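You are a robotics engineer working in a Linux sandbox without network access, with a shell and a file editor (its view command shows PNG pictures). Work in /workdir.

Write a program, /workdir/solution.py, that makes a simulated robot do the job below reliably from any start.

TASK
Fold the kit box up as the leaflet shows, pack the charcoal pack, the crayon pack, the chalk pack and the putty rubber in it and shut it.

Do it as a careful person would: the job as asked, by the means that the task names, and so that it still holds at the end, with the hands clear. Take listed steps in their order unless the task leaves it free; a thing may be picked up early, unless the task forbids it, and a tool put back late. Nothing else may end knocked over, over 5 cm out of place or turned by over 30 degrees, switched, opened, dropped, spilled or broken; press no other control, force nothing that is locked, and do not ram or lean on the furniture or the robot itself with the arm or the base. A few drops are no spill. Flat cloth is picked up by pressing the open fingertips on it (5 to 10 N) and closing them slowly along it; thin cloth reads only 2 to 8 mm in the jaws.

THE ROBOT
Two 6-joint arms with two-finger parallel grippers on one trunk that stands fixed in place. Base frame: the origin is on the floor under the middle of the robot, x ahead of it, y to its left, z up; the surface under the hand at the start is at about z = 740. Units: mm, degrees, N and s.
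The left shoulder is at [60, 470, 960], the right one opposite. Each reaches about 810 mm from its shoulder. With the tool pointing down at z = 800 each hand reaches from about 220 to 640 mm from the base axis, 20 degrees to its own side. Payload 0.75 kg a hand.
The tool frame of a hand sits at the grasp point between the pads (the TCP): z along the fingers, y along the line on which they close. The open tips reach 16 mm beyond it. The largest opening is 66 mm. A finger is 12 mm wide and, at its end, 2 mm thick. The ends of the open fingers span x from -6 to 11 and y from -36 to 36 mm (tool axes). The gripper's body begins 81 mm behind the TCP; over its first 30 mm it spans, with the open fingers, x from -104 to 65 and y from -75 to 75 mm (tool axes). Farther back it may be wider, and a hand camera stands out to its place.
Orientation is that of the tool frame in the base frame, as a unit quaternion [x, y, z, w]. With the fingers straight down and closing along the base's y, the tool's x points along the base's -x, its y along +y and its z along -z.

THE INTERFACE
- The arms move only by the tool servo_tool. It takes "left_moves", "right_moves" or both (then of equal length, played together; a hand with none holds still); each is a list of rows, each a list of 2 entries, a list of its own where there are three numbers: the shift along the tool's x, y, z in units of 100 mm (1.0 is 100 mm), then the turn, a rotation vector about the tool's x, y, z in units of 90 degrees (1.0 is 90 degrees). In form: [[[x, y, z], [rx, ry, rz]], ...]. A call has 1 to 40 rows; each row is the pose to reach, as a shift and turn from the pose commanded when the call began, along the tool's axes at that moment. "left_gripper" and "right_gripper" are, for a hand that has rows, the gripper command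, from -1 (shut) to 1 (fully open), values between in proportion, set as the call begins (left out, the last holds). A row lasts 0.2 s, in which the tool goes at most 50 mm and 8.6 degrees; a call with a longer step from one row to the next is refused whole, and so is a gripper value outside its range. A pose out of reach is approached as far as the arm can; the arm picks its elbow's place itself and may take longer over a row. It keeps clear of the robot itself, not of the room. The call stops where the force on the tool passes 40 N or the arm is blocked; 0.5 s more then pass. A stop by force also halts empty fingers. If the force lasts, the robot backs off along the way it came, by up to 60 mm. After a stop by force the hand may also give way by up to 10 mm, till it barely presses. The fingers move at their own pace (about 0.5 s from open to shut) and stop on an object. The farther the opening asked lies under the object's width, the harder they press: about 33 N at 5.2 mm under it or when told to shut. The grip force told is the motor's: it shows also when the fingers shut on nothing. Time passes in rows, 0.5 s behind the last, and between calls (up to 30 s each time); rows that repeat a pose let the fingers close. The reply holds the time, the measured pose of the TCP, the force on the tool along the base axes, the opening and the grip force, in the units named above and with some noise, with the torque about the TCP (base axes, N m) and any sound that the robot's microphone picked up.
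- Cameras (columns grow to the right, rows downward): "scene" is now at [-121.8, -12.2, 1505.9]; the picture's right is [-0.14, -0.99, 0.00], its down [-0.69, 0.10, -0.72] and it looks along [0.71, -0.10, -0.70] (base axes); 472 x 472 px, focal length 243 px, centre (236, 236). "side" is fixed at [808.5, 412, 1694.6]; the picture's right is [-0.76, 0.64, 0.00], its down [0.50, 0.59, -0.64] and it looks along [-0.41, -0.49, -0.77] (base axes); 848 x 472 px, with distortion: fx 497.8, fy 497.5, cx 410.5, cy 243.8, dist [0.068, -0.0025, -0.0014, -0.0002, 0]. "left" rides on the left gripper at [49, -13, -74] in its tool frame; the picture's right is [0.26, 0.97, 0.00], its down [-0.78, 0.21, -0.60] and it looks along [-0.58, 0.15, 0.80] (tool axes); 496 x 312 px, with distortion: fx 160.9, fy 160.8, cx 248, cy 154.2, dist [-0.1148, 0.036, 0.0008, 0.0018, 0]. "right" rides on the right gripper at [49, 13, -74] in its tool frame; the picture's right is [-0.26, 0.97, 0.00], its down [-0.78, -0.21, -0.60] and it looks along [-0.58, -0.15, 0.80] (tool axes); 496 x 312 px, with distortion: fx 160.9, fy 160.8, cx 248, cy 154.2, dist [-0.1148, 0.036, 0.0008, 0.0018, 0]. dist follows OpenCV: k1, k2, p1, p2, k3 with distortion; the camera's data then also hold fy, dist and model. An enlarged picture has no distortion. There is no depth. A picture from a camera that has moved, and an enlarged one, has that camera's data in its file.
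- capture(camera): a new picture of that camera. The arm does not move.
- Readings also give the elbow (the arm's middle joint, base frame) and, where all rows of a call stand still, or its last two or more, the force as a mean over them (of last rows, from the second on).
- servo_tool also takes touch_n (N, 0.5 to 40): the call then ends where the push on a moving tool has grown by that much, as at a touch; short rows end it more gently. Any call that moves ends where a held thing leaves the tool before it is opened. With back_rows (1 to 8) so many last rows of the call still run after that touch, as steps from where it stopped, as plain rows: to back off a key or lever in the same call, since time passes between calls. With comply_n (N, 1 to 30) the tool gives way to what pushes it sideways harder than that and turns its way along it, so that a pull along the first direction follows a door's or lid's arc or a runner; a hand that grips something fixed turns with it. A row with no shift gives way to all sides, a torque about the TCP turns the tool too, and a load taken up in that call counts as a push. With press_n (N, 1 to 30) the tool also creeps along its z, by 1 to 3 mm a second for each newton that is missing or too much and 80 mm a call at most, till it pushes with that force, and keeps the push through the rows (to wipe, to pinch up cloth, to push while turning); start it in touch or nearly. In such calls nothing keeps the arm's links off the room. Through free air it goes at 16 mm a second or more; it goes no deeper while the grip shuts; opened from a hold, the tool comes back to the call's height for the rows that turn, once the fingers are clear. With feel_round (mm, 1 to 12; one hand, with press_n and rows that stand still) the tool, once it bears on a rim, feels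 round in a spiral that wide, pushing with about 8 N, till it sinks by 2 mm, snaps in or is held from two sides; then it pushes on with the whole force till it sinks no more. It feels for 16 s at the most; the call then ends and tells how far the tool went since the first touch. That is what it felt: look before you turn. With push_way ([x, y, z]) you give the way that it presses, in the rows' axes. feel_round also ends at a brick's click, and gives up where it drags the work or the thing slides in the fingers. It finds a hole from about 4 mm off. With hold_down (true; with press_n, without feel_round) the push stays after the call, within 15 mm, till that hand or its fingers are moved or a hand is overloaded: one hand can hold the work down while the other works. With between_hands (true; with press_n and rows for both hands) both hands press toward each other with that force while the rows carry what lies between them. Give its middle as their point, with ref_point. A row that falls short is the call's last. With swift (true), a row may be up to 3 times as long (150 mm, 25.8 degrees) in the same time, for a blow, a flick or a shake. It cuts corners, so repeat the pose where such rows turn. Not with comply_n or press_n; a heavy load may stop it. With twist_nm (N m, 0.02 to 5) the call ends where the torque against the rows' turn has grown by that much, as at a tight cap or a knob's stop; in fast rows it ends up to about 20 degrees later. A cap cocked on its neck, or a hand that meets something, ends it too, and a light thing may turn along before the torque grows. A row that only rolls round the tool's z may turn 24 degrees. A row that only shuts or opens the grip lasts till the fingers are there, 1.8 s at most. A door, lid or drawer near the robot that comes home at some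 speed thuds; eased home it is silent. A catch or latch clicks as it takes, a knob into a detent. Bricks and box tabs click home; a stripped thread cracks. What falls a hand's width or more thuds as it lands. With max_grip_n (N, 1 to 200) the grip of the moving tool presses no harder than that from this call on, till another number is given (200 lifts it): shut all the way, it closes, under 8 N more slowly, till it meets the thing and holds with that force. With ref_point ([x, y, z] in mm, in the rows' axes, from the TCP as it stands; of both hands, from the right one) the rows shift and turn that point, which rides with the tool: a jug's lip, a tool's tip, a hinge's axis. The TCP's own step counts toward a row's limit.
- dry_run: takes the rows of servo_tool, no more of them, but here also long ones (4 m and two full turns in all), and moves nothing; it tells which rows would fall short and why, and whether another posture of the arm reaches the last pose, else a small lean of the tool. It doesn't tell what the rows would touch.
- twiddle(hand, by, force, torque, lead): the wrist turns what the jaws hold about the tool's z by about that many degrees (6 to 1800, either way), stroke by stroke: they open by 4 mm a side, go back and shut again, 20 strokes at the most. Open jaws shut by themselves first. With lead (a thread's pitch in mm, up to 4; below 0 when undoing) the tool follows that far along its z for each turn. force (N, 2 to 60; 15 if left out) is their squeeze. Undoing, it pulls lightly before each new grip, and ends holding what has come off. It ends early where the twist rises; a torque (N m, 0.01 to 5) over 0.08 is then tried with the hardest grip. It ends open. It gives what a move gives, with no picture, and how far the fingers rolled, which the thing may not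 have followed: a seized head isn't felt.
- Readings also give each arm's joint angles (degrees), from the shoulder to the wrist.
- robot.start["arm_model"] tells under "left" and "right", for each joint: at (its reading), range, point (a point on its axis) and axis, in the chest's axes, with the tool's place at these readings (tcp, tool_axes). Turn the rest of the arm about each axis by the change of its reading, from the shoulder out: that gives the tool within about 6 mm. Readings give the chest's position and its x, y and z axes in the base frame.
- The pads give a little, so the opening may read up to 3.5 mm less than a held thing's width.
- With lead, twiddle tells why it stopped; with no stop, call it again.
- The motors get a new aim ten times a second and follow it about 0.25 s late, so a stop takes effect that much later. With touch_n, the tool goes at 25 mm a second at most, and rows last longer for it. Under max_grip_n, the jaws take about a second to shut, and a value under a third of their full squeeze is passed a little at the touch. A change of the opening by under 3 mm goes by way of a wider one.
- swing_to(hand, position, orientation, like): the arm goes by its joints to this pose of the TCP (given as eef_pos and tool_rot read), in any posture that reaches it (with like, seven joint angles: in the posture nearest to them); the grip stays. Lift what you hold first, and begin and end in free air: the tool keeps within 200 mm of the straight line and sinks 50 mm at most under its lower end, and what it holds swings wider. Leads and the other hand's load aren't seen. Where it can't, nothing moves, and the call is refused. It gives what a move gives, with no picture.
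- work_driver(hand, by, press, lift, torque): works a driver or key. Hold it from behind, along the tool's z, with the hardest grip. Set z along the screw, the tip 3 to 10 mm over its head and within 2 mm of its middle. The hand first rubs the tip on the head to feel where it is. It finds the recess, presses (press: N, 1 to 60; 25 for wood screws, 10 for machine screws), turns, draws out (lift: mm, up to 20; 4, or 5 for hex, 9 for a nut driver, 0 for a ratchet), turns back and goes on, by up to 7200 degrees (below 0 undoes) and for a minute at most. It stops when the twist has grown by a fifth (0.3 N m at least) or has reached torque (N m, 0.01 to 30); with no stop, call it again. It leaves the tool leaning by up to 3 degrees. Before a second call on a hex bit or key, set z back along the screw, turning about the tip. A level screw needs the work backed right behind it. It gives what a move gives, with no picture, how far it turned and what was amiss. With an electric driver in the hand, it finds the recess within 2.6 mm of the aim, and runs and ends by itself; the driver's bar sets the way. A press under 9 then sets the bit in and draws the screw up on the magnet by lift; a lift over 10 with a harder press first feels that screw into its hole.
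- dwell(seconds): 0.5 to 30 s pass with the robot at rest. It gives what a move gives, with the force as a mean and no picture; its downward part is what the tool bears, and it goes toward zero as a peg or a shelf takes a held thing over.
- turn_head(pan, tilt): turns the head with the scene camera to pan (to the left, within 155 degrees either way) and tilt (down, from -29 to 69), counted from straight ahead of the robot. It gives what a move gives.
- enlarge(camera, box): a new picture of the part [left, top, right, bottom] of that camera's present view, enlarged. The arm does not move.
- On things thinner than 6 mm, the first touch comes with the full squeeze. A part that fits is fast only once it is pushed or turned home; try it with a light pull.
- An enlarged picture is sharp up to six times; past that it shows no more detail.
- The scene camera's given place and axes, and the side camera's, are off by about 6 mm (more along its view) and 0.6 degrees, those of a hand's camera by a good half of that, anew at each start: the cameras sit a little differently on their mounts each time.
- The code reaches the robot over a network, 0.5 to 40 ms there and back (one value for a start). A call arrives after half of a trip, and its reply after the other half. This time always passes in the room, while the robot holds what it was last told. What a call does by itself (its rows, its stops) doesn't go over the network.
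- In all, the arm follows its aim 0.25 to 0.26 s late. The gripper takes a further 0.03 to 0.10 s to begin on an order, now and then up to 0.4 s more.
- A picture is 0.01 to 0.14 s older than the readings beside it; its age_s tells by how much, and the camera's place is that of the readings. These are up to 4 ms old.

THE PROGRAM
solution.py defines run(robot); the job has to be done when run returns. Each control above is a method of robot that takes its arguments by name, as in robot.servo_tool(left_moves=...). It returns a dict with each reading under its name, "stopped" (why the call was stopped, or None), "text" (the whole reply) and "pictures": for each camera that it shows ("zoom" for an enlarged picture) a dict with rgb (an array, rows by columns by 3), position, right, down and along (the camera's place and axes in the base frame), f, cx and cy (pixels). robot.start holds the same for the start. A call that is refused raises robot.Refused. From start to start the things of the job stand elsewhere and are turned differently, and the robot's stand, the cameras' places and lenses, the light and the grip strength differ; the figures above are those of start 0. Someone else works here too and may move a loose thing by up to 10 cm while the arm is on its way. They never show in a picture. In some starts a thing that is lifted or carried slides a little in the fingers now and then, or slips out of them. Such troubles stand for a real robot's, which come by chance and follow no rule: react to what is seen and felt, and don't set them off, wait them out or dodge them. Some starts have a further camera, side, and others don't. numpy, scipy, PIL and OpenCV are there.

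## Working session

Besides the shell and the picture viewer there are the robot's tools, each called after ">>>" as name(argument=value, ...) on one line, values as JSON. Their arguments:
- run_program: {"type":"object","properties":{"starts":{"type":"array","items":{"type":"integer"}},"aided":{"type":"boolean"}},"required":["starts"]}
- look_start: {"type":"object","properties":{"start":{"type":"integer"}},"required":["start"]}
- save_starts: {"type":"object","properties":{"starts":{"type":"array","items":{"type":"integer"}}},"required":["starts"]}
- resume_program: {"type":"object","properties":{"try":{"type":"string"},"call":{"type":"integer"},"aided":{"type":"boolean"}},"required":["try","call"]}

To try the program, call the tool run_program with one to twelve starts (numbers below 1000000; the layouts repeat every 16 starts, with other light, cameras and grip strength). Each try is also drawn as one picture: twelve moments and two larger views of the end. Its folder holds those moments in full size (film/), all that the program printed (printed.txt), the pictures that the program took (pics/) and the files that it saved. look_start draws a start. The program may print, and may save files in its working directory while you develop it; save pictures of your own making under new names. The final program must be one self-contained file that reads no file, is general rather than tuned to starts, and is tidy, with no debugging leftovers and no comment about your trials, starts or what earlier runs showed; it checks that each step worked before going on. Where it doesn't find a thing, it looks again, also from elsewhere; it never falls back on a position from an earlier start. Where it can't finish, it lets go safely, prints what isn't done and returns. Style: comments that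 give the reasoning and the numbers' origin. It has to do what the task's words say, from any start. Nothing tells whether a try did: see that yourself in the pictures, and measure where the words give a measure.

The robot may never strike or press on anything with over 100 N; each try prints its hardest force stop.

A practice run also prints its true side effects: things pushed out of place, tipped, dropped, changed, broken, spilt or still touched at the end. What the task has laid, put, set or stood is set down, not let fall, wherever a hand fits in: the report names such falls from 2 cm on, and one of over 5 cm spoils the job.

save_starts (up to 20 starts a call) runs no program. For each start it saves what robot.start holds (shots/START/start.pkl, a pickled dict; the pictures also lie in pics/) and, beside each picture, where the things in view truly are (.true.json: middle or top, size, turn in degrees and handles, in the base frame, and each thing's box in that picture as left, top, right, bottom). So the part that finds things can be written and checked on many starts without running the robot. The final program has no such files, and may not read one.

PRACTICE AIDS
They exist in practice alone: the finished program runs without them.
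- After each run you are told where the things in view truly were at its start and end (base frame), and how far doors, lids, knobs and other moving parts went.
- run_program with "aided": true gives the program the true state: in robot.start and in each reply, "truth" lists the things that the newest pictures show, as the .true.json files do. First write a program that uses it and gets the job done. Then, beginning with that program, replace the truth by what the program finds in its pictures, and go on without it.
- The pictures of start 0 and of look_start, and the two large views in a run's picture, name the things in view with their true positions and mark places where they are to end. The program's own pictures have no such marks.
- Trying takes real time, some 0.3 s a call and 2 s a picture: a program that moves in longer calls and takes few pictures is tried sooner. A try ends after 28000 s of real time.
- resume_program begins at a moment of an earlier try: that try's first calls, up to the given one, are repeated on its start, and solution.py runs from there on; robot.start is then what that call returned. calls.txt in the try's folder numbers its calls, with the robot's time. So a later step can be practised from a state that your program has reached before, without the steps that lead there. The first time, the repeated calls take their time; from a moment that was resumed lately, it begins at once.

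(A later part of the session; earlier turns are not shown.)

```bash
cd /workdir; cat src/a_geom.py src/b_card.py
```

```text
"""Folds the kit box, packs the four packs in it and shuts it.

Lengths are in mm, angles in degrees, forces in N.  Positions are true ones in the base frame; the arms' readings
are corrected by a calibration that is made on the flat blank at the beginning.
"""
from collections import namedtuple
from copy import copy
from itertools import product

import cv2
import numpy as np
from scipy.optimize import least_squares
from scipy.spatial.transform import Rotation

TABLE = 740.
UP = np.array([0., 0., 1.])


class Trouble(Exception):
    """A step did not go as planned.  The hands withdraw and the step is planned anew from a fresh look."""


class NoWay(Trouble):
    """Something stands in a hand's way."""


def unit(v):
    v = np.asarray(v, float)
    return v / np.linalg.norm(v)


def sind(a):
    return np.sin(np.radians(a))


def cosd(a):
    return np.cos(np.radians(a))


def wrap(a, period=360.):
    return (a + period / 2) % period - period / 2


def turn(vector):
    """Rotation matrix of a rotation vector in degrees."""
    return Rotation.from_rotvec(np.radians(vector)).as_matrix()


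def turn_of(R):
    return np.degrees(Rotation.from_matrix(R).as_rotvec())


def about_y(a):
    c, s = cosd(a), sind(a)
    return np.array([[c, 0, s], [0, 1, 0], [-s, 0, c]])


def about_z(a):
    c, s = cosd(a), sind(a)
    return np.array([[c, -s, 0], [s, c, 0], [0, 0, 1]])


def tool_frame(z, y):
    """Tool orientation with the fingers along z, closing as nearly along y as they can."""
    z = unit(z)
    y = unit(y - np.dot(y, z) * z)
    return np.column_stack([np.cross(y, z), y, z])


# ---------------------------------------------------------------------------------------------------- the arms
# Link lengths and joint ranges (less a little) are those of robot.start["arm_model"]; the wrist is kept off its
# straight, singular posture.  "side" is +1 for the left arm and -1 for the right one, whose rolling joints count
# the other way round.
UPPER_ARM = np.array([59.55, 0., 300.])
FOREARM = 300.
WRIST_TO_TCP = 199.7
JOINT_RANGE = np.array([[-172, 172], [-102, 68], [4, 176], [-150, 150], [10, 122], [-168, 168.]])
STIFFNESS = np.array([8., 5.2, 7.5, 1.8, 3.4, 1.])   # N m per degree by which a joint trails its command


def shoulder(side):
    return np.array([60., 470. * side, 960.])


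def arm_chain(side, q):
    """TCP, tool orientation, and each joint's axis and a point on it."""
    A = about_z(-side * q[0])
    B = A @ about_y(q[1])
    C = B @ about_y(q[2])
    D = C @ about_z(-side * q[3])
    R = D @ about_y(q[4]) @ about_z(-side * q[5])
    s = shoulder(side)
    elbow = s + B @ UPPER_ARM
    wrist = elbow + FOREARM * C[:, 2]
    axes = np.array([-side * UP, A[:, 1], A[:, 1], -side * C[:, 2], D[:, 1], -side * R[:, 2]])
    return wrist + WRIST_TO_TCP * R[:, 2], R, axes, np.array([s, s, elbow, wrist, wrist, wrist])


def arm_joints(side, p, R):
    """Joint angles for a pose with the wrist bent down, and their margin to the ends of range and reach."""
    w = p - WRIST_TO_TCP * R[:, 2] - shoulder(side)
    upper, kink = np.linalg.norm(UPPER_ARM), np.degrees(np.arctan2(UPPER_ARM[0], UPPER_ARM[2]))
    reach = np.linalg.norm(w)
    bend = np.degrees(np.arccos(np.clip((reach ** 2 - upper ** 2 - FOREARM ** 2) / (2 * upper * FOREARM), -1, 1)))
    pan = np.degrees(np.arctan2(w[1], w[0]))
    lift = np.degrees(np.arctan2(np.hypot(w[0], w[1]), w[2])
                      - np.arctan2(FOREARM * sind(bend), upper + FOREARM * cosd(bend)))
    M = (about_z(pan) @ about_y(lift + bend)).T @ R
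    q = np.r_[-side * pan, lift - kink, bend + kink, np.degrees(
        [-side * np.arctan2(M[1, 2], M[0, 2]), np.arccos(np.clip(M[2, 2], -1, 1)),
         -side * np.arctan2(M[2, 1], -M[2, 0])])]
    # The last 10 mm of reach leave the elbow nearly straight; 3 mm of reach count as a degree.
    return q, min(np.min(q - JOINT_RANGE[:, 0]), np.min(JOINT_RANGE[:, 1] - q), (596 - reach) / 3)


def joint_load(side, q):
    """Degrees by which gravity pulls each joint off its command, and half the play that its friction leaves.

    The factors (degrees per metre of lever) were fitted to readings against commands in free air.
    """
    _, R, axes, at = arm_chain(side, q)
    elbow, wrist = at[2], at[3]
    hand = wrist + 100 * R[:, 2]

    def lever(i, point):
        d = point - at[i]
        return (axes[i, 1] * d[0] - axes[i, 0] * d[1]) / 1000

    sag = np.array([0, .32 * lever(1, elbow) + 1.23 * lever(1, wrist) + 1.46 * lever(1, hand),
                    .28 * lever(2, wrist) + 1.07 * lever(2, hand), 4.3 * lever(3, hand), 2.1 * lever(4, hand), 0])
    return sag, np.array([.16, .28 + 1.7 * abs(lever(1, hand)), .42, .17, .28, .18])


def fingertip(y=0.):
    """Middle of a fingertip's end in the tool frame; y is half the opening, signed for the finger meant."""
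    return np.array([2.5, y, 16.])


FINGER = ((2, 10, 6), (4, -8, 12), (8, -35, 19), (12, -65, 25))     # spheres: outward of the pad, along z, radius


def hand_spheres(side, p, R, opening):
    """Centres and radii of spheres that cover the gripper (the interface gives its size) and the forearm."""
    y = opening / 2
    parts = np.array([[0, s * (y + d), z, r] for s in (1, -1) for d, z, r in FINGER]
                     + [[0, 50, -100, 27], [0, -50, -100, 27], [0, 0, -108, 38], [48, 0, -82, 22], [-76, 0, -108, 32],
                        [-42, 0, -118, 30], [0, 0, -155, 42], [0, 0, -200, 40]], float)
    at = arm_chain(side, arm_joints(side, p, R)[0])[3]
    forearm = [at[3] + (at[2] - at[3]) * k for k in (.2, .4, .6, .8, 1)]
    return np.vstack([p + parts[:, :3] @ R.T, forearm]), np.r_[parts[:, 3], [38] * 5]


def gap_between(a, b):
    """Gap between the spheres of two arms, less the 18 mm that the robot itself keeps between them."""
    return np.min(np.linalg.norm(a[0][:, None] - b[0], axis=2) - a[1][:, None] - b[1]) - 18


# ---------------------------------------------------------------------------------------------------- the blank
# Box axes: the origin lies on the table under the middle of the base, v runs toward the lid, u across.
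# The outlines were measured on pictures of the flat blank.
HALF = 1.5                                           # half the card's thickness


def mirrored(outline):
    return [(-u, v) for u, v in outline[::-1]]


def both_halves(outline):
    return outline + mirrored(outline)


SIDE = [(96.5, -98.5), (149.6, -98.5), (149.6, 98.5), (96.5, 98.5)]
BACK_EAR = [(100.2, 98.2), (147.9, 98.2), (147.9, 138.2), (137.9, 157.9), (100.2, 157.9)]
FRONT_EAR = [(u, -v) for u, v in BACK_EAR[::-1]]
WING = [(91.9, 160), (102, 162.1), (110.3, 168.2), (119.4, 178.1), (127.7, 191.3), (137, 208.7), (137, 323.5),
        (91.9, 340.5)]
# name: (panel that it hangs on, a point of its crease, way from the crease to its free edge, outline)
PANELS = {
    'base': (None, None, None, both_halves([(96.5, -101.5), (96.5, 101.5)])),
    'side+': ('base', (96.5, 0), (1, 0), SIDE),
    'side-': ('base', (-96.5, 0), (-1, 0), mirrored(SIDE)),
    'front ear+': ('side+', (124, -98.2), (0, -1), FRONT_EAR),
    'front ear-': ('side-', (-124, -98.2), (0, -1), mirrored(FRONT_EAR)),
    'back ear+': ('side+', (124, 98.2), (0, 1), BACK_EAR),
    'back ear-': ('side-', (-124, 98.2), (0, 1), mirrored(BACK_EAR)),
    'front': ('base', (0, -101.5), (0, -1), both_halves([(97.9, -154.6), (97.9, -101.5)])),
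    'top': ('front', (0, -154.6), (0, -1), both_halves([(93.7, -161.4), (93.7, -154.6)])),
    'inner': ('top', (0, -161.4), (0, -1), both_halves(
        [(34.6, -213), (36.8, -216), (68.4, -216), (70.3, -213), (90.5, -213), (93.7, -161.4)])),
    'back': ('base', (0, 101.5), (0, 1), both_halves([(96.5, 101.5), (96.5, 154.6)])),
    'lid': ('back', (0, 154.6), (0, 1), both_halves([(91.9, 154.6), (91.9, 347.6)])),
    'wing+': ('lid', (91.9, 266), (1, 0), WING),
    'wing-': ('lid', (-91.9, 266), (-1, 0), mirrored(WING)),
    'flap': ('lid', (0, 347.6), (0, 1), both_halves([(86.5, 347.6), (75.5, 392.6)])),
}
NAMES = list(PANELS)
CREASES = NAMES[1:]


def edge_points():
    """Points every 5 mm round all panels: their panel's number, flat position and outward direction."""
    found = []
    for i, (_, _, _, outline) in enumerate(PANELS.values()):
        corners = np.array(outline, float)
        for a, b in zip(corners, np.roll(corners, -1, 0)):
            count, along = int(np.linalg.norm(b - a) / 5), unit(b - a)
            found += [[i, *(a + (b - a) * (j + .5) / count), 0, along[1], -along[0], 0] for j in range(count)]
    found = np.array(found)
    return found[:, 0].astype(int), found[:, 1:4], found[:, 4:]


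def half_planes(outline):
    """Outward directions and distances of the sides of an outline's hull, repeated to make eight of them."""
    hull = cv2.convexHull(np.float32(outline))[:, 0].astype(float)
    along = np.roll(hull, -1, 0) - hull
    outward = np.c_[along[:, 1], -along[:, 0]] / np.linalg.norm(along, axis=1)[:, None]
    return np.resize(outward, (8, 2)).T, np.resize(np.sum(outward * hull, 1), (1, 8))


def hangs_on(name, crease):
    return name is not None and (name == crease or hangs_on(PANELS[name][0], crease))


EDGE_PANEL, EDGE_POINT, EDGE_OUTWARD = edge_points()
OUTWARD, LIMIT = (np.array(part) for part in zip(*(half_planes(panel[3]) for panel in PANELS.values())))
MOVED_BY = np.array([[hangs_on(name, crease) for crease in CREASES] for name in NAMES])


class Box:
    """The blank at some place with its creases at some angles (0 flat, 90 as in the shut box)."""

    def __init__(self, x, y, yaw, angles):
        self.origin, self.yaw, self.axes = np.array([x, y, TABLE]), yaw, about_z(yaw)
        self.angles = {name: angles.get(name, 0.) for name in CREASES}
        # For each panel, rotation and shift from flat box coordinates to the base frame.
        self.frames = {'base': (self.axes, self.origin + HALF * UP)}
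        for name in CREASES:
            parent, point, (du, dv), _ = PANELS[name]
            fold, point = turn(np.array([dv, -du, 0]) * self.angles[name]), np.r_[point, 0.]
            R, t = self.frames[parent]
            self.frames[name] = R @ fold, t + R @ (point - fold @ point)
        self.turns, self.shifts = (np.array(part) for part in zip(*self.frames.values()))

    def but(self, angles):
        return Box(*self.origin[:2], self.yaw, {**self.angles, **angles})

    def at(self, u, v, z=0.):
        return self.origin + self.axes @ [u, v, z]

    def way(self, u, v, z=0.):
        return self.axes @ [u, v, z]

    def local(self, point):
        return (point - self.origin) @ self.axes

    def on(self, name, u, v, z=0.):
        """Where the point of a panel now is that lies at (u, v), z over the card's middle, in the flat blank."""
        R, t = self.frames[name]
        return t + R @ [u, v, z]

    def crease(self, name):
        """A point of the crease, the way in which the panel runs when flat, and the way in which it folds."""
        parent, point, way, _ = PANELS[name]
        R = self.frames[parent][0]
        return self.on(parent, *point), R @ np.r_[way, 0.], R[:, 2]

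    def edges(self):
        """The edge points with their outward directions and their panels' normals."""
        R, t = self.turns[EDGE_PANEL], self.shifts[EDGE_PANEL]
        return np.einsum('nij,nj->ni', R, EDGE_POINT) + t, np.einsum('nij,nj->ni', R, EDGE_OUTWARD), R[:, :, 2]

    def first_hit(self, eye, rays):
        """For each ray, the multiple of its length at which it first meets a panel (infinite if it meets none)."""
        start, ways = (eye - self.shifts[:, None]) @ self.turns, rays @ self.turns
        far = -start[..., 2] / np.where(np.abs(ways[..., 2]) < 1e-9, 1e-9, ways[..., 2])
        inside = np.all((start[..., :2] + far[..., None] * ways[..., :2]) @ OUTWARD < LIMIT, 2)
        return np.min(np.where(inside & (far > 0), far, np.inf), 0)

    def gaps(self, spheres):
        """Gaps between the panels (rows) and spheres (columns)."""
        flat = (spheres[0] - self.shifts[:, None]) @ self.turns
        beside = np.maximum(np.max(flat[..., :2] @ OUTWARD - LIMIT, 2), 0)
        return np.hypot(beside, flat[..., 2]) - spheres[1] - HALF
```

```bash
cd /workdir; cat src/d_move.py
```

```text
# ---------------------------------------------------------------------------------------------------- moving
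OPEN = 66.
# A true pose of the TCP, with the force that the hand is to exert there.
Pose = namedtuple('Pose', 'p R push', defaults=[np.zeros(3)])


def tip_at(point, R, y=0., push=(0., 0., 0.)):
    """The pose that brings a fingertip (see fingertip) to a point."""
    return Pose(point - R @ fingertip(y), R, np.array(push, float))


def shifted(pose, by):
    """The pose moved by a vector, exerting no force."""
    return Pose(pose.p + by, pose.R)


def backed(pose):
    """The pose from which a hand comes down on the work and to which it withdraws: its tips clear the 53 mm walls."""
    return shifted(pose, 70 * UP - 15 * pose.R[:, 2])


def between(a, b, share):
    return Pose(a.p + share * (b.p - a.p), a.R @ turn(share * turn_of(a.R.T @ b.R)), a.push + share * (b.push - a.push))


def in_rows(start, way, shift, rotation):
    """Fills in a way (lists of one pose a hand) so that no row shifts or turns more than this, or adds over 6 N."""
    rows = [start]
    for station in way:
        pairs = list(zip(rows[-1], station))
        count = int(np.ceil(max(max(1, np.linalg.norm(b.p - a.p) / shift, np.linalg.norm(b.push - a.push) / 6,
                                    np.linalg.norm(turn_of(a.R.T @ b.R)) / rotation) for a, b in pairs)))
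        rows += [[between(a, b, (i + 1) / count) for a, b in pairs] for i in range(count)]
    return rows[1:]


class Hand:
    """One arm: what is read of it, where it is meant to be, and the command that brings it there."""

    def __init__(self, name, known):
        self.name, self.side, self.known = name, 1 if name == 'left' else -1, known
        self.opening = OPEN
        self.play = np.zeros(6)          # which side of its friction band each joint was last driven to, -1 to 1

    def note(self, reply):
        self.read = arm_joints(self.side, np.array(reply[self.name + '_eef_pos'], float),
                               Rotation.from_quat(reply[self.name + '_tool_rot']).as_matrix())[0]
        self.width = reply[self.name + '_width']
        self.force = np.array(reply[self.name + '_ft_force'], float)

    @property
    def zero(self):
        return self.known.state[ARM_AT[self.name]:][:6]

    @property
    def now(self):
        return Pose(*arm_chain(self.side, true_joints(self.side, self.read, self.zero))[:2])

    def restart(self):
        """Takes the arm's command to be where it stands, as at the start or after a stop."""
        self.aim, self.joints, self.play = self.now, self.read, np.zeros(6)
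        self.sent = Pose(*arm_chain(self.side, self.read - joint_load(self.side, self.read)[0])[:2])
        self.adrift = True

    def command(self, pose):
        """The command for a true pose, ahead of it by what gravity, friction and the push take off the soft joints."""
        q = arm_joints(self.side, pose.p, pose.R)[0]
        _, _, axes, at = arm_chain(self.side, q)
        sag, friction = joint_load(self.side, q)
        q = q - self.zero - FLEX * sag
        self.play = np.clip(self.play + (q - self.joints) / .15, -1, 1)
        self.aim, self.joints = pose, q
        torque = np.sum(axes * np.cross(pose.p - at, pose.push), 1) / 1000
        return Pose(*arm_chain(self.side, q - sag + self.play * friction + torque / STIFFNESS)[:2])

    def margin(self, pose):
        return arm_joints(self.side, pose.p, pose.R)[1]

    def spheres(self, pose=None, opening=None):
        pose = pose or self.now
        return hand_spheres(self.side, pose.p, pose.R, self.opening if opening is None else opening)


class Rig:
    """Both arms, and what they must keep clear of."""

    def __init__(self, robot):
        self.robot, self.known = robot, Estimate()
        self.hands = Hand('left', self.known), Hand('right', self.known)
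        self.leaflet = None              # a point of its foot, and the way from there into it
        self.box_found = False
        for hand in self.hands:
            hand.note(robot.start)
            hand.restart()

    def call(self, control, **arguments):
        reply = getattr(self.robot, control)(**arguments)
        if 'left_eef_pos' in reply:
            for hand in self.hands:
                hand.note(reply)
        return reply

    def other(self, hand):
        return self.hands[hand is self.hands[0]]

    def move(self, hand, way, opening=None, step=20., **options):
        """Moves a hand along straight lines through the poses, by step mm a row, and returns the last reply."""
        if opening is not None:
            hand.opening = opening
            options[hand.name + '_gripper'] = float(np.clip(2 * opening / OPEN - 1, -1, 1))
        return self.move_together([hand], [[pose] for pose in way], step, **options)

    def move_together(self, hands, way, step=20., **options):
        """Like move, but each station of the way holds a pose for each of the hands."""
        poses = in_rows([hand.aim for hand in hands], way, step, 7.5)
        for i, hand in enumerate(hands):
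            if min(hand.margin(row[i]) for row in poses) < min(-2, hand.margin(hand.aim) - 1):
                raise Trouble('a pose is out of reach')
        commands = in_rows([hand.sent for hand in hands], [[hand.command(pose) for hand, pose in zip(hands, row)]
                                                           for row in poses], 49, 8.5)     # the limits for a row
        for first in range(0, len(commands), 40):
            part = commands[first:first + 40]
            for i, hand in enumerate(hands):
                p, R, _ = hand.sent
                options[hand.name + '_moves'] = [
                    [((row[i].p - p) @ R / 100).tolist(), (turn_of(R.T @ row[i].R) / 90).tolist()] for row in part]
            reply = self.call('servo_tool', **options)
            for hand, pose in zip(hands, part[-1]):
                hand.sent = pose
            if reply['stopped'] or 'as far as the arm can' in reply['text']:
                for hand in self.hands:
                    hand.restart()
                raise Trouble(reply['stopped'] or 'a pose was not reached')
        return reply

    def grip(self, hand, opening, force=200):
        return self.move(hand, [hand.aim] * 4, opening, max_grip_n=force)

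    def wait(self, seconds):
        return self.call('dwell', seconds=float(seconds))

    def room(self, spheres, box=None, touched=()):
        """Least gap from a hand to the table, the robot's plate, the leaflet and the card that it is not to touch."""
        centres, radii = spheres
        fingers = 2 * len(FINGER)
        # The plate that carries the arms ends at x = 185 and z = 838; a command lies up to 10 mm beside the hand, 30 below it.
        gaps = [np.min(centres[fingers:, 2] - radii[fingers:]) - TABLE,
                np.min(np.maximum(centres[:, 0] - 195, centres[:, 2] - 868) - radii)]
        if self.box_found:
            card = (box or self.known.box).gaps(spheres)
            card[[NAMES.index(name) for name in touched], :fingers] = np.inf
            gaps.append(np.min(card))
        if self.leaflet is not None:
            # It is 420 mm wide and 300 mm high, and leans back by about a quarter of its height.
            foot, into = self.leaflet
            off = centres - foot
            gaps.append(np.min(np.max([.25 * off[:, 2] - off @ into, off[:, 2] - 300,
                                       np.abs(off @ np.cross(UP, into)) - 220], 0) - radii))
        return min(gaps)

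    def clearance(self, hand, pose, opening=None):
        """Least gap from a hand at this pose to anything, the other arm included."""
        spheres = hand.spheres(pose, opening)
        return min(self.room(spheres), gap_between(spheres, self.other(hand).spheres()))

    def clearances(self, hand, pose, opening):
        """Gaps to the things, to the other arm, and from the fingertips to 14 mm over the table."""
        spheres = hand.spheres(pose, opening)
        return np.array([self.room(spheres), gap_between(spheres, self.other(hand).spheres()), pose.p[2] - TABLE - 30])

    def route(self, hand, goal, height):
        """Poses to the goal, evenly by the joints, at this height over the table at least."""
        stations = [hand.aim] + [shifted(pose, max(0, TABLE + height - pose.p[2]) * UP) for pose in (hand.aim, goal)]
        joints = [arm_joints(hand.side, pose.p, pose.R)[0] for pose in stations + [goal]]
        for q in joints[1:3]:
            q[2] = max(q[2], 36)         # a raised pose may be out of reach; the elbow stays bent all the same
            q[:] = np.clip(q, *JOINT_RANGE.T)
        poses = []
        for a, b in zip(joints, joints[1:]):
            fine = [Pose(*arm_chain(hand.side, a + (b - a) * k)[:2]) for k in np.linspace(0, 1, 9)]
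            count = int(np.ceil(8 * max(max(np.linalg.norm(d.p - c.p) / 42, np.linalg.norm(turn_of(c.R.T @ d.R)) / 7.4)
                                        for c, d in zip(fine, fine[1:])) - .05))
            poses += [Pose(*arm_chain(hand.side, a + (b - a) * (i + 1) / count)[:2]) for i in range(count)]
        return poses[:-1] + [goal]

    def travel(self, hand, goal, opening=None, height=0):
        """Goes through free air to a pose, by the lowest way that is clear."""
        wide = max(hand.opening, opening or 0)
        ends = np.array([self.clearances(hand, pose, wide) for pose in (hand.aim, goal)])
        if ends[1, 1] < 0:
            raise NoWay('the other hand is in the way')
        need = np.minimum(ends.min(0), 20) - 3
        for over in (height, 130, 190, 260, 330):
            poses = self.route(hand, goal, max(over, height))
            if all(np.all(self.clearances(hand, pose, wide) >= need) for pose in poses):
                break
        else:
            raise NoWay('no clear way for the %s hand' % hand.name)
        self.move(hand, poses, opening, step=45)
        if hand.adrift and self.clearance(hand, goal) > 40 and goal.p[2] > TABLE + 100:
            self.anchor(hand)

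    def anchor(self, hand):
        """Rows are relative to the last command, so an unknown one is replaced here by an absolute one."""
        try:
            self.call('swing_to', hand=hand.name, position=hand.sent.p.tolist(),
                      orientation=Rotation.from_matrix(hand.sent.R).as_quat().tolist(),
                      like=np.insert(hand.read, 2, 0).tolist())
            hand.adrift = False
        except self.robot.Refused:
            pass

    def park(self, hand):
        """Beside the table's middle and high up, where the hand hides nothing from the scene camera."""
        goal = Pose(np.array([280., 520. * hand.side, 1020.]), tool_frame(-UP, np.array([0., 1., 0.])))
        if hand.adrift or np.linalg.norm(hand.aim.p - goal.p) > 20:
            self.travel(hand, goal)
```

```bash
cd /workdir; cat src/e_job.py
```

```text
# ---------------------------------------------------------------------------------------------------- folding
CARD_TOP = 2 * HALF
HOLD = 18.                                           # N with which one hand holds the card down for the other
SLACK = 54.                                          # opening of a hand that folds with one finger
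# A way for one hand to do something: poses to be checked, each with the box as it will be then, and their maker.
Plan = namedtuple('Plan', 'hand stations opening cost make', defaults=[None])


def held_for(angle):
    """A crease that is held for 8 s springs back to 0.63 of the angle, less 5 degrees."""
    return (angle + 5) / .63


def rest_after(held):
    return .63 * held - 5


def leaning(hand, point, leans, swings=(0,), headings=(0, 90, 180, 270)):
    """Orientations that lean toward the hand's shoulder or swing from there, each with a small cost."""
    for lean, swing, heading in product(leans, swings, headings):
        if lean or not swing:
            away = about_z(swing) @ unit((point - shoulder(hand.side)) * [1, 1, 0])
            yield tool_frame(away * sind(lean) - UP * cosd(lean), np.cross(UP, away)) @ about_z(heading), lean / 15


def shut_tip(point, R, push=(0., 0., 0.)):
    """The pose that brings the lowest corner of the shut fingers' end (11 by 4 mm) down on a point."""
    return tip_at(point + (5.5 * abs(R[2, 0]) + 2 * abs(R[2, 1])) * UP, R, 0, push)


def against(point, normal, R, y=0., force=0., clear=0.):
    """The pose in which the foremost corner of a fingertip (or of both, if y is 0) pushes a point along the normal."""
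    lead = 2 * abs(normal @ R[:, 1]) if y == 0 else 2 * max(0, np.sign(y) * normal @ R[:, 1])
    return tip_at(point - (5.5 * abs(normal @ R[:, 0]) + lead + clear) * normal, R, y, force * normal)


def tilted(toward, tilt, flip):
    """Fingers that point down and by this angle toward a level direction, and close along it."""
    return tool_frame(toward * sind(tilt) - UP * cosd(tilt), flip * (toward * cosd(tilt) + UP * sind(tilt)))


def along_table(rows, stage):
    """The values at a fractional row number."""
    return [np.interp(stage, range(len(rows)), column) for column in zip(*rows)]


class Handler(Watcher):
    """Chooses hands and postures, and has one hand hold the box while the other works on it."""

    def ranked(self, plans, touched):
        """The plans within reach as (worth, plan, spheres), those with most room to joint limits and things first."""
        found = []
        for plan in plans:
            if all(plan.hand.margin(pose) > 0 for pose, _ in plan.stations):
                joints = np.array([arm_joints(plan.hand.side, pose.p, pose.R)[0] for pose, _ in plan.stations])
                spheres = [plan.hand.spheres(pose, plan.opening) for pose, _ in plan.stations]
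                room = min(self.room(each, box, touched) for each, (_, box) in zip(spheres, plan.stations))
                if room > -4 and np.all(np.abs(np.diff(joints, axis=0)) < 120):      # no joint passes its end between them
                    margin = min(plan.hand.margin(pose) for pose, _ in plan.stations)
                    found.append((min(margin, 10) + min(room, 15) - plan.cost, plan, spheres))
        return sorted(found, key=lambda entry: -entry[0])

    def best(self, plans, touched=()):
        for _, plan, _ in self.ranked(plans, touched):
            return plan
        raise Trouble('no hand can get there')

    def best_pair(self, strokes, touched, holds, pressed):
        """The stroke for one hand and the hold for the other that have most room, also to each other."""
        strokes, holds, best = self.ranked(strokes, touched), self.ranked(holds, pressed), (-np.inf,)
        for (worth, stroke, spheres), (more, hold, fixed) in product(strokes, holds):
            if hold.hand is not stroke.hand and worth + more + 20 > best[0]:
                gap = min(gap_between(each, fixed[0]) for each in spheres)
                if gap > 2 and worth + more + min(gap, 20) > best[0]:
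                    best = worth + more + min(gap, 20), stroke, hold
        if len(best) == 1:
            raise Trouble('the two hands cannot get there together')
        return best[1:]

    def holds(self, panel, spots, boxes):
        """Ways to press a shut hand on a panel at one of the spots (u, v, cost), while the box passes these states."""
        for hand, (u, v, cost) in product(self.hands, spots):
            point = boxes[0].on(panel, u, v, HALF)
            for R, more in leaning(hand, point, (0, 20, 35, 45), (0, 35, -35)):
                yield Plan(hand, [(shut_tip(point, R), box) for box in boxes], 0, cost + more)

    def make_room(self, plan):
        """Parks the other hand unless it is well clear of a plan for one hand."""
        other = self.other(plan.hand)
        poses = [pose for pose, _ in plan.stations]
        if min(gap_between(plan.hand.spheres(pose), other.spheres()) for pose in poses + [backed(poses[0])]) < 90:
            self.park(other)

    def bring(self, goals):
        """Takes hands to their goals (hand, pose, opening) in the order that is free, or else parks one first."""
        waiting = list(goals)
        for attempt in range(6):
            for goal in waiting:
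                try:
                    self.travel(*goal)
                except NoWay:
                    continue
                waiting = [other for other in waiting if other is not goal]
                break
            else:
                in_the_way = self.other(waiting[attempt % len(waiting)][0])
                self.park(in_the_way)
                waiting = [goal for goal in goals if goal[0] is in_the_way or any(goal is other for other in waiting)]
            if not waiting:
                return
        raise NoWay("the hands are in each other's way")

    def held_move(self, hand, hold, way, opening=None, step=10., **options):
        """Moves a hand while the other presses on the card and takes up most of the sideways push."""
        if opening is not None:
            hand.opening = opening
            options[hand.name + '_gripper'] = float(np.clip(2 * opening / OPEN - 1, -1, 1))
        return self.move_together([hand, self.other(hand)], [
            [pose, hold._replace(push=-HOLD * UP - .6 * pose.push * [1, 1, 0])] for pose in way], step, **options)

    def take_places(self, stroke, hold, first):
        """Brings the holding hand down on the card and the other to the first pose of its stroke."""
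        spot = hold.stations[0][0]
        self.bring([(hold.hand, backed(spot), 0), (stroke.hand, backed(first), stroke.opening)])
        self.move_together([stroke.hand, hold.hand], [[shifted(first, 8 * UP), shifted(spot, 8 * UP)], [first, spot]], 18)
        self.held_move(stroke.hand, spot, [first])
        return spot

    def let_go(self):
        self.move_together(self.hands, [[shifted(hand.aim, 0) for hand in self.hands],
                                        [backed(hand.aim) for hand in self.hands]], 25)

    def drag(self, x, y, yaw):
        """Slides the box to a place under one shut hand at each end; fingers hold better on card than card on table."""
        box = self.known.box
        goal = Box(x, y, box.yaw + wrap(yaw - box.yaw), box.angles)
        stages = [Box(*(box.origin + (goal.origin - box.origin) * k)[:2], box.yaw + (goal.yaw - box.yaw) * k, box.angles)
                  for k in np.linspace(0, 1, 4)]
        ways = []
        for hand in self.hands:
            at_front = hand.side * box.way(0, -1)[1] > 0
            plans = [Plan(hand, [(shut_tip(b.at(u, v, CARD_TOP), about_z(b.yaw - stages[1].yaw) @ R), b) for b in stages],
                          0, cost + abs(u) / 25 + (v in (-60, 200)))
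                     for u, v in product((-50, 0, 50), (-130, -60) if at_front else (200, 300))
                     for R, cost in leaning(hand, stages[1].at(u, v), (0, 15, 30))]
            ways.append([pose for pose, _ in self.best(plans, NAMES).stations])
        self.bring([(hand, backed(way[0]), 0) for hand, way in zip(self.hands, ways)])
        way = list(zip(*ways))
        self.move_together(self.hands, [[shifted(pose, 8 * UP) for pose in way[0]], way[0]], step=15)
        pulls = [unit(b.p - a.p + 1e-6) * min(1, np.linalg.norm(b.p - a.p) / 10) for a, b in zip(way[0], way[-1])]
        self.move_together(self.hands, [[pose._replace(push=-15 * UP) for pose in way[0]]] + [
            [pose._replace(push=6 * pull - 15 * UP) for pose, pull in zip(row, pulls)] for row in way], step=14)
        self.let_go()
        self.known.place_box(*goal.origin[:2], goal.yaw, 15)
```

```bash
cd /workdir; cat src/f_fold.py
```

```text
WIDTH = {'side+': 53, 'side-': 53, 'wing+': 45, 'wing-': 45, 'flap': 45, 'inner': 52}      # from crease to free edge
TILT = 27.
PRESS = 25.
# Rolling the front: angles of the front wall, its top and the inner wall, and the tilt of the tool.
ROLL = [(0, 2, 10, 45), (20, 8, 15, 45), (45, 25, 25, 45), (70, 40, 40, 45), (90, 50, 45, 35), (90, 70, 65, 16), (90, 90, 90, 0)]


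class Folder(Handler):

    def spots(self, name):
        """Places along a crease at which to take its panel, with their costs."""
        reach = 0 if name == 'inner' else 60 if 'side' in name else 30
        return [(spot, abs(spot) / 15) for spot in range(-reach, reach + 1, 30)]

    def plan_crack(self, box, name):
        hinge, out, _ = box.crease(name)
        span = WIDTH[name] + 10

        def maker(spot, flip, lean):
            def pose(tilt, inward=0., down=0., shove=0.):
                """The tool is tilted about the inner fingertip, which stands 11 mm inside the crease."""
                tip = hinge + spot * np.cross(UP, out) - (11 + inward) * out + (HALF + 5.5 * abs(sind(lean))) * UP
                return tip_at(tip, tilted(out, tilt, flip) @ about_y(lean), -flip * span / 2, -down * UP - shove * out)
            return pose

        return self.best([Plan(hand, [(make(0, -7), box), (make(TILT), box)], span, abs(lean) / 6 + cost, make)
                          for hand, (spot, cost), flip, lean in product(self.hands, self.spots(name), (1, -1), (0, 12, -12))
                          for make in [maker(spot, flip, lean)]], NAMES)

    def crack(self, name):
        """Gives a flat panel a first bend, after which its edge stays high enough for a fingertip to get under it.

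        One fingertip presses the card down beside the crease, the other is closed on the cut edge and takes it up by
        friction as the tool tilts.  The edge slips at about 1.5 degrees for each newton on it, and 30 degrees are
        needed.  So the hand also shoves the box along the table: then the friction of the arm's joints cannot take
        the force off the edge.
        """
        box = self.known.box
        plan = self.plan_crack(box, name)
        hand, pose, span, out = plan.hand, plan.make, plan.opening, box.crease(name)[1]
        level = -np.degrees(np.arcsin(CARD_TOP / span))              # one tip on the card, the other on the table
        start, seat = (shifted(pose(level - 2, inward), span * sind(2) * UP) for inward in (-7, 0))
        self.make_room(plan)
        self.bring([(hand, backed(start), span)])
        # The outer tip first runs along the table against the edge, which puts the inner one right whatever the error.
        self.move(hand, [shifted(start, 7 * UP), start], step=14)
        self.move(hand, [start._replace(push=-2 * UP), seat._replace(push=-2 * UP - 3 * out)], step=4)
        self.move(hand, [pose(level - 1, 0, 4, 3), pose(level - 1, 0, PRESS, 6)])
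        down = PRESS + np.clip(PRESS - 1 - hand.force[2], 0, 12)     # a stretched arm loses much of it to friction
        # The load passes to the inner tip while the fingers close slowly, so that the outer one bites low on the edge.
        self.move(hand, [pose(tilt, 0, down, 8) for tilt in np.linspace(level - .7, level + 2, 6)], span - 18, max_grip_n=4)
        self.trace(hand, 'closed', name, True)
        tilts = np.r_[level + 2:3:.7, 3:TILT:1.4, [TILT] * 8]
        way = [pose(tilt, tilt / 5, down, 10) for tilt in tilts]
        self.move(hand, way[:8], span - 22, max_grip_n=15)
        self.trace(hand, 'begun', name, True)
        self.move(hand, way[8:15])
        self.trace(hand, 'half', name, True)
        self.move(hand, way[15:])
        self.trace(hand, 'tilted', name, True)
        slipped = hand.width < WIDTH[name] - 10
        self.move(hand, [shifted(hand.now, 0), shifted(hand.now, 12 * UP)], span, max_grip_n=200)
        self.move(hand, [backed(hand.aim)])
        self.known.set_crease(name, 2 if slipped else 11, 4)
        self.known.place_box(*(box.origin - 10 * out)[:2], box.yaw, 7)
        return hand

    def plan_sweep(self, box, name, held):
        (hinge, out, _), parent = box.crease(name), PANELS[name][0]

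        def maker(spot, flip, lean, tilt):
            R = tilted(-out, tilt, -flip) @ about_y(lean)
            face = out * sind(tilt + 4) + UP * cosd(tilt + 4)            # the pad leans out by 4 degrees

            def pose(angle, along=0., across=0.):
                """The fingertip reaches 13 mm past the edge, and pushes along the panel and across it."""
                e, n = out * cosd(angle) + UP * sind(angle), UP * cosd(angle) - out * sind(angle)
                tip = hinge + spot * np.cross(UP, out) + WIDTH[name] * e - HALF * n - 13 * (face if angle < 86 - tilt else e)
                tip[2] = max(tip[2], TABLE)
                return tip_at(tip + 5.5 * abs(sind(lean)) * (face if angle < 90 else -n), R, flip * SLACK / 2,
                              across * n - along * e)
            return pose

        stages = [(angle, box.but({name: angle})) for angle in (40, 75, 110, held)]
        strokes = [Plan(hand, [(shifted(make(box.angles[name]), 10 * out), box)] + [(make(angle), b) for angle, b in stages],
                        SLACK, abs(lean) / 10 + cost + (14 - tilt) / 5, make)
                   for hand, (spot, cost), flip, lean, tilt
                   in product(self.hands, self.spots(name), (1, -1), (0, 20, -20, 35, -35), (7, 14))
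                   for make in [maker(spot, flip, lean, tilt)]]
        # The other hand presses on the neighbouring panel, clear of where this one comes down.
        (u, v), (du, dv) = PANELS[name][1:3]
        spots = [(u - far * du + aside * dv, v - far * dv + aside * du, far / 30 + abs(aside) / 15)
                 for far, aside in product((75, 110, 140), (0, 30, -30, 60, -60))]
        return self.best_pair(strokes, [n for n in NAMES if hangs_on(n, name)] + [parent],
                              self.holds(parent, spots, [box] + [b for _, b in stages]), [parent])

    def sweep(self, name, wanted):
        """Bends a panel on over with the pad of one finger, so far that it springs back to the wanted angle."""
        box, held = self.known.box, held_for(wanted) + 4             # the fingers and the box give way by 4 degrees
        stroke, hold = self.plan_sweep(box, name, held)
        hand, pose, out, start = stroke.hand, stroke.make, box.crease(name)[1], box.angles[name]
        spot = self.take_places(stroke, hold, shifted(stroke.stations[0][0], UP))
        arc = np.linspace(start, held, int((held - start) / 8) + 2)
        force = 14.
        self.held_move(hand, spot, [pose(angle, 5 * (angle < 55), min(2 + (angle - start) / 7, force)) for angle in arc], step=8)
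        for _ in range(4):
            miss = (pose(held).p - hand.now.p) @ (UP * cosd(held) - out * sind(held))
            force = np.clip(force + miss, 0, 22)
            self.held_move(hand, spot, [pose(held, 0, force)] * 7)
        self.trace(hand, 'held %.0f by %.1f N' % (held, force), name, True)
        self.held_move(hand, spot, [pose(angle) for angle in np.linspace(held, wanted - 15, 7)], step=14)
        self.let_go()
        self.known.set_crease(name, wanted, 12)
        for ear in CREASES:
            if PANELS[ear][0] == name:           # their feet were pressed on the front and back walls
                self.known.set_crease(ear, -10, 15)
        self.known.place_box(*self.known.state[BOX_AT:CREASE_AT], 5)
        return hand

    def plan_ear(self, box, name, held):
        hinge, out, inward = box.crease(name)
        rise, start = np.cross(out, inward) * np.sign(np.cross(out, inward)[2]), box.angles[name]

        def maker(swings, lean, flip):
            def pose(angle, force=0., clear=0.):
                """A high push would tip the side wall in, and the ear's foot would catch in the next crease."""
                e, n = out * cosd(angle) + inward * sind(angle), inward * cosd(angle) - out * sind(angle)
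                swing, far = np.interp(angle, (25, 100), swings), np.interp(angle, (25, 70), (52, 46))
                R = tilted(-out * cosd(swing) - unit(inward * [1, 1, 0]) * sind(swing), lean, flip)
                return against(hinge - 17 * rise + far * e - HALF * n, n, R, 0, force, clear)
            return pose

        stages = [(angle, box.but({name: angle})) for angle in (25, 60, 100, held)]
        strokes = [Plan(hand, [(make(start, 0, 18), box)] + [(make(angle), b) for angle, b in stages], 0,
                        (first + 40) / 4 + abs(last - 20) / 10 + (lean - 33) / 5, make)
                   for hand, first, last, lean, flip in product(self.hands, (-40, -25, -10, 5), (0, 20), (33, 42), (1, -1))
                   for make in [maker((first, last), lean, flip)]]
        strokes = [plan for plan in strokes if self.room(plan.hand.spheres(plan.stations[0][0], 0), box, ['front', 'back']) > 2]
        end = np.sign(PANELS[name][1][1])
        spots = [(u, -end * v, abs(u) / 30 + v / 30) for u, v in product((0, 40, -40), (0, 30, 55))]
        return self.best_pair(strokes, [name, PANELS[name][0], 'base', 'front', 'back'],
                              self.holds('base', spots, [b for _, b in stages[-2:]]), ['base'])

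    def fold_ear(self, name, wanted):
        """Pushes an ear round its upright crease with the shut fingers, tips first."""
        box, held = self.known.box, held_for(wanted)
        stroke, hold = self.plan_ear(box, name, held)
        hand, pose, start = stroke.hand, stroke.make, box.angles[name]
        spot = self.take_places(stroke, hold, stroke.stations[0][0])
        force = 5.
        self.held_move(hand, spot, [pose(angle, force * (angle - start) / (held - start))
                                    for angle in np.linspace(start, held, int((held - start) / 8) + 2)])
        for _ in range(4):
            miss = (pose(held).p - hand.now.p) @ pose(held, 1).push
            force = np.clip(force + miss, -4, 14)
            self.held_move(hand, spot, [pose(held, force)] * 7)
        self.trace(hand, 'held %.0f by %.1f N' % (held, force), [name, PANELS[name][0]], True)
        self.held_move(hand, spot, [pose(angle) for angle in np.linspace(held, wanted - 25, 6)], step=14)
        self.let_go()
        self.known.set_crease(name, wanted, 10)
        self.known.place_box(*self.known.state[BOX_AT:CREASE_AT], 4)
        return hand

    def plan_front(self, box):
        inward = box.way(0, 1)

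        def maker(u, flip, lean):
            def state(stage, force=0.):
                """Pose and opening with which the upper tip is on the inner wall and the lower behind the front wall."""
                *angles, tilt = along_table(ROLL, stage)
                b = box.but(dict(zip(('front', 'top', 'inner'), angles)))
                point, normal = b.on('inner', u, -200, -HALF), b.frames['inner'][0][:, 2]
                opening = min((point[2] - TABLE - 8) / sind(45) if stage < 2 else OPEN, 58,
                              (box.local(point)[1] + 103.5) / cosd(tilt) if stage >= 4 else OPEN)
                opening = max(opening, 0)
                R = tilted(inward, tilt, flip) @ about_y(lean)
                return against(point, normal, R, flip * max(opening, .1) / 2, force), opening, b
            return state

        strokes = [Plan(hand, [make(stage)[::2] for stage in (1, 2, 3, 4, 6)], 58, abs(lean) / 6 + abs(u) / 15, make)
                   for hand, u, flip, lean in product(self.hands, (0, 20, -20), (1, -1), (0, 15, -15))
                   for make in [maker(u, flip, lean)]]
        spots = [(u, v, abs(u) / 30 + v / 30) for u, v in product((0, 40, -40), (0, 30, 55))]
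        return self.best_pair(strokes, NAMES, self.holds('base', spots, [b for _, b in strokes[0].stations]), ['base'])

    def roll_front(self):
        """Raises the front wall and rolls its top and the inner wall over the ears, in one stroke."""
        box = self.known.box
        stroke, hold = self.plan_front(box)
        hand, state, inward = stroke.hand, stroke.make, box.way(0, 1)
        under = shut_tip(box.at(box.local(state(0)[0].p)[0], -200, .5), state(0)[0].R)
        under = shifted(under, (box.local(state(0)[0].p)[0] - box.local(under.p)[0]) * box.way(1, 0))
        spot = self.take_places(stroke._replace(opening=0), hold, shifted(under, -25 * inward))
        self.held_move(hand, spot, [under._replace(push=2 * inward)], step=8)
        names = ['front', 'top', 'inner', 'front ear+', 'front ear-']
        self.trace(hand, 'under', names, True)
        last = 0
        for stage in (.3, .65, 1, 2, 3, 4, 4.33, 4.67, 5, 5.25, 5.5, 5.75, 6):
            way = [state(k, min(2 + 2 * k, 7) if k <= 4 else 7 * (6 - k) / 2)[0] for k in np.linspace(last, stage, 4)[1:]]
            self.held_move(hand, spot, way, state(stage)[1], step=10, max_grip_n=18)
            self.trace(hand, 'stage %.2f' % stage, names, stage in (1, 2, 3, 4, 5, 5.5, 6))
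            last = stage
        self.held_move(hand, spot, [shifted(hand.aim, 0)] * 8, 4)
        self.trace(hand, 'pinched', names, True)
        self.wait(4)
        self.held_move(hand, spot, [hand.aim] * 3, 24, max_grip_n=200)
        self.trace(hand, 'opened', names, True)
        self.let_go()
        for name in ('front', 'top', 'inner'):
            self.known.set_crease(name, 90, 5)
        self.known.place_box(*self.known.state[BOX_AT:CREASE_AT], 5)
        return hand
```

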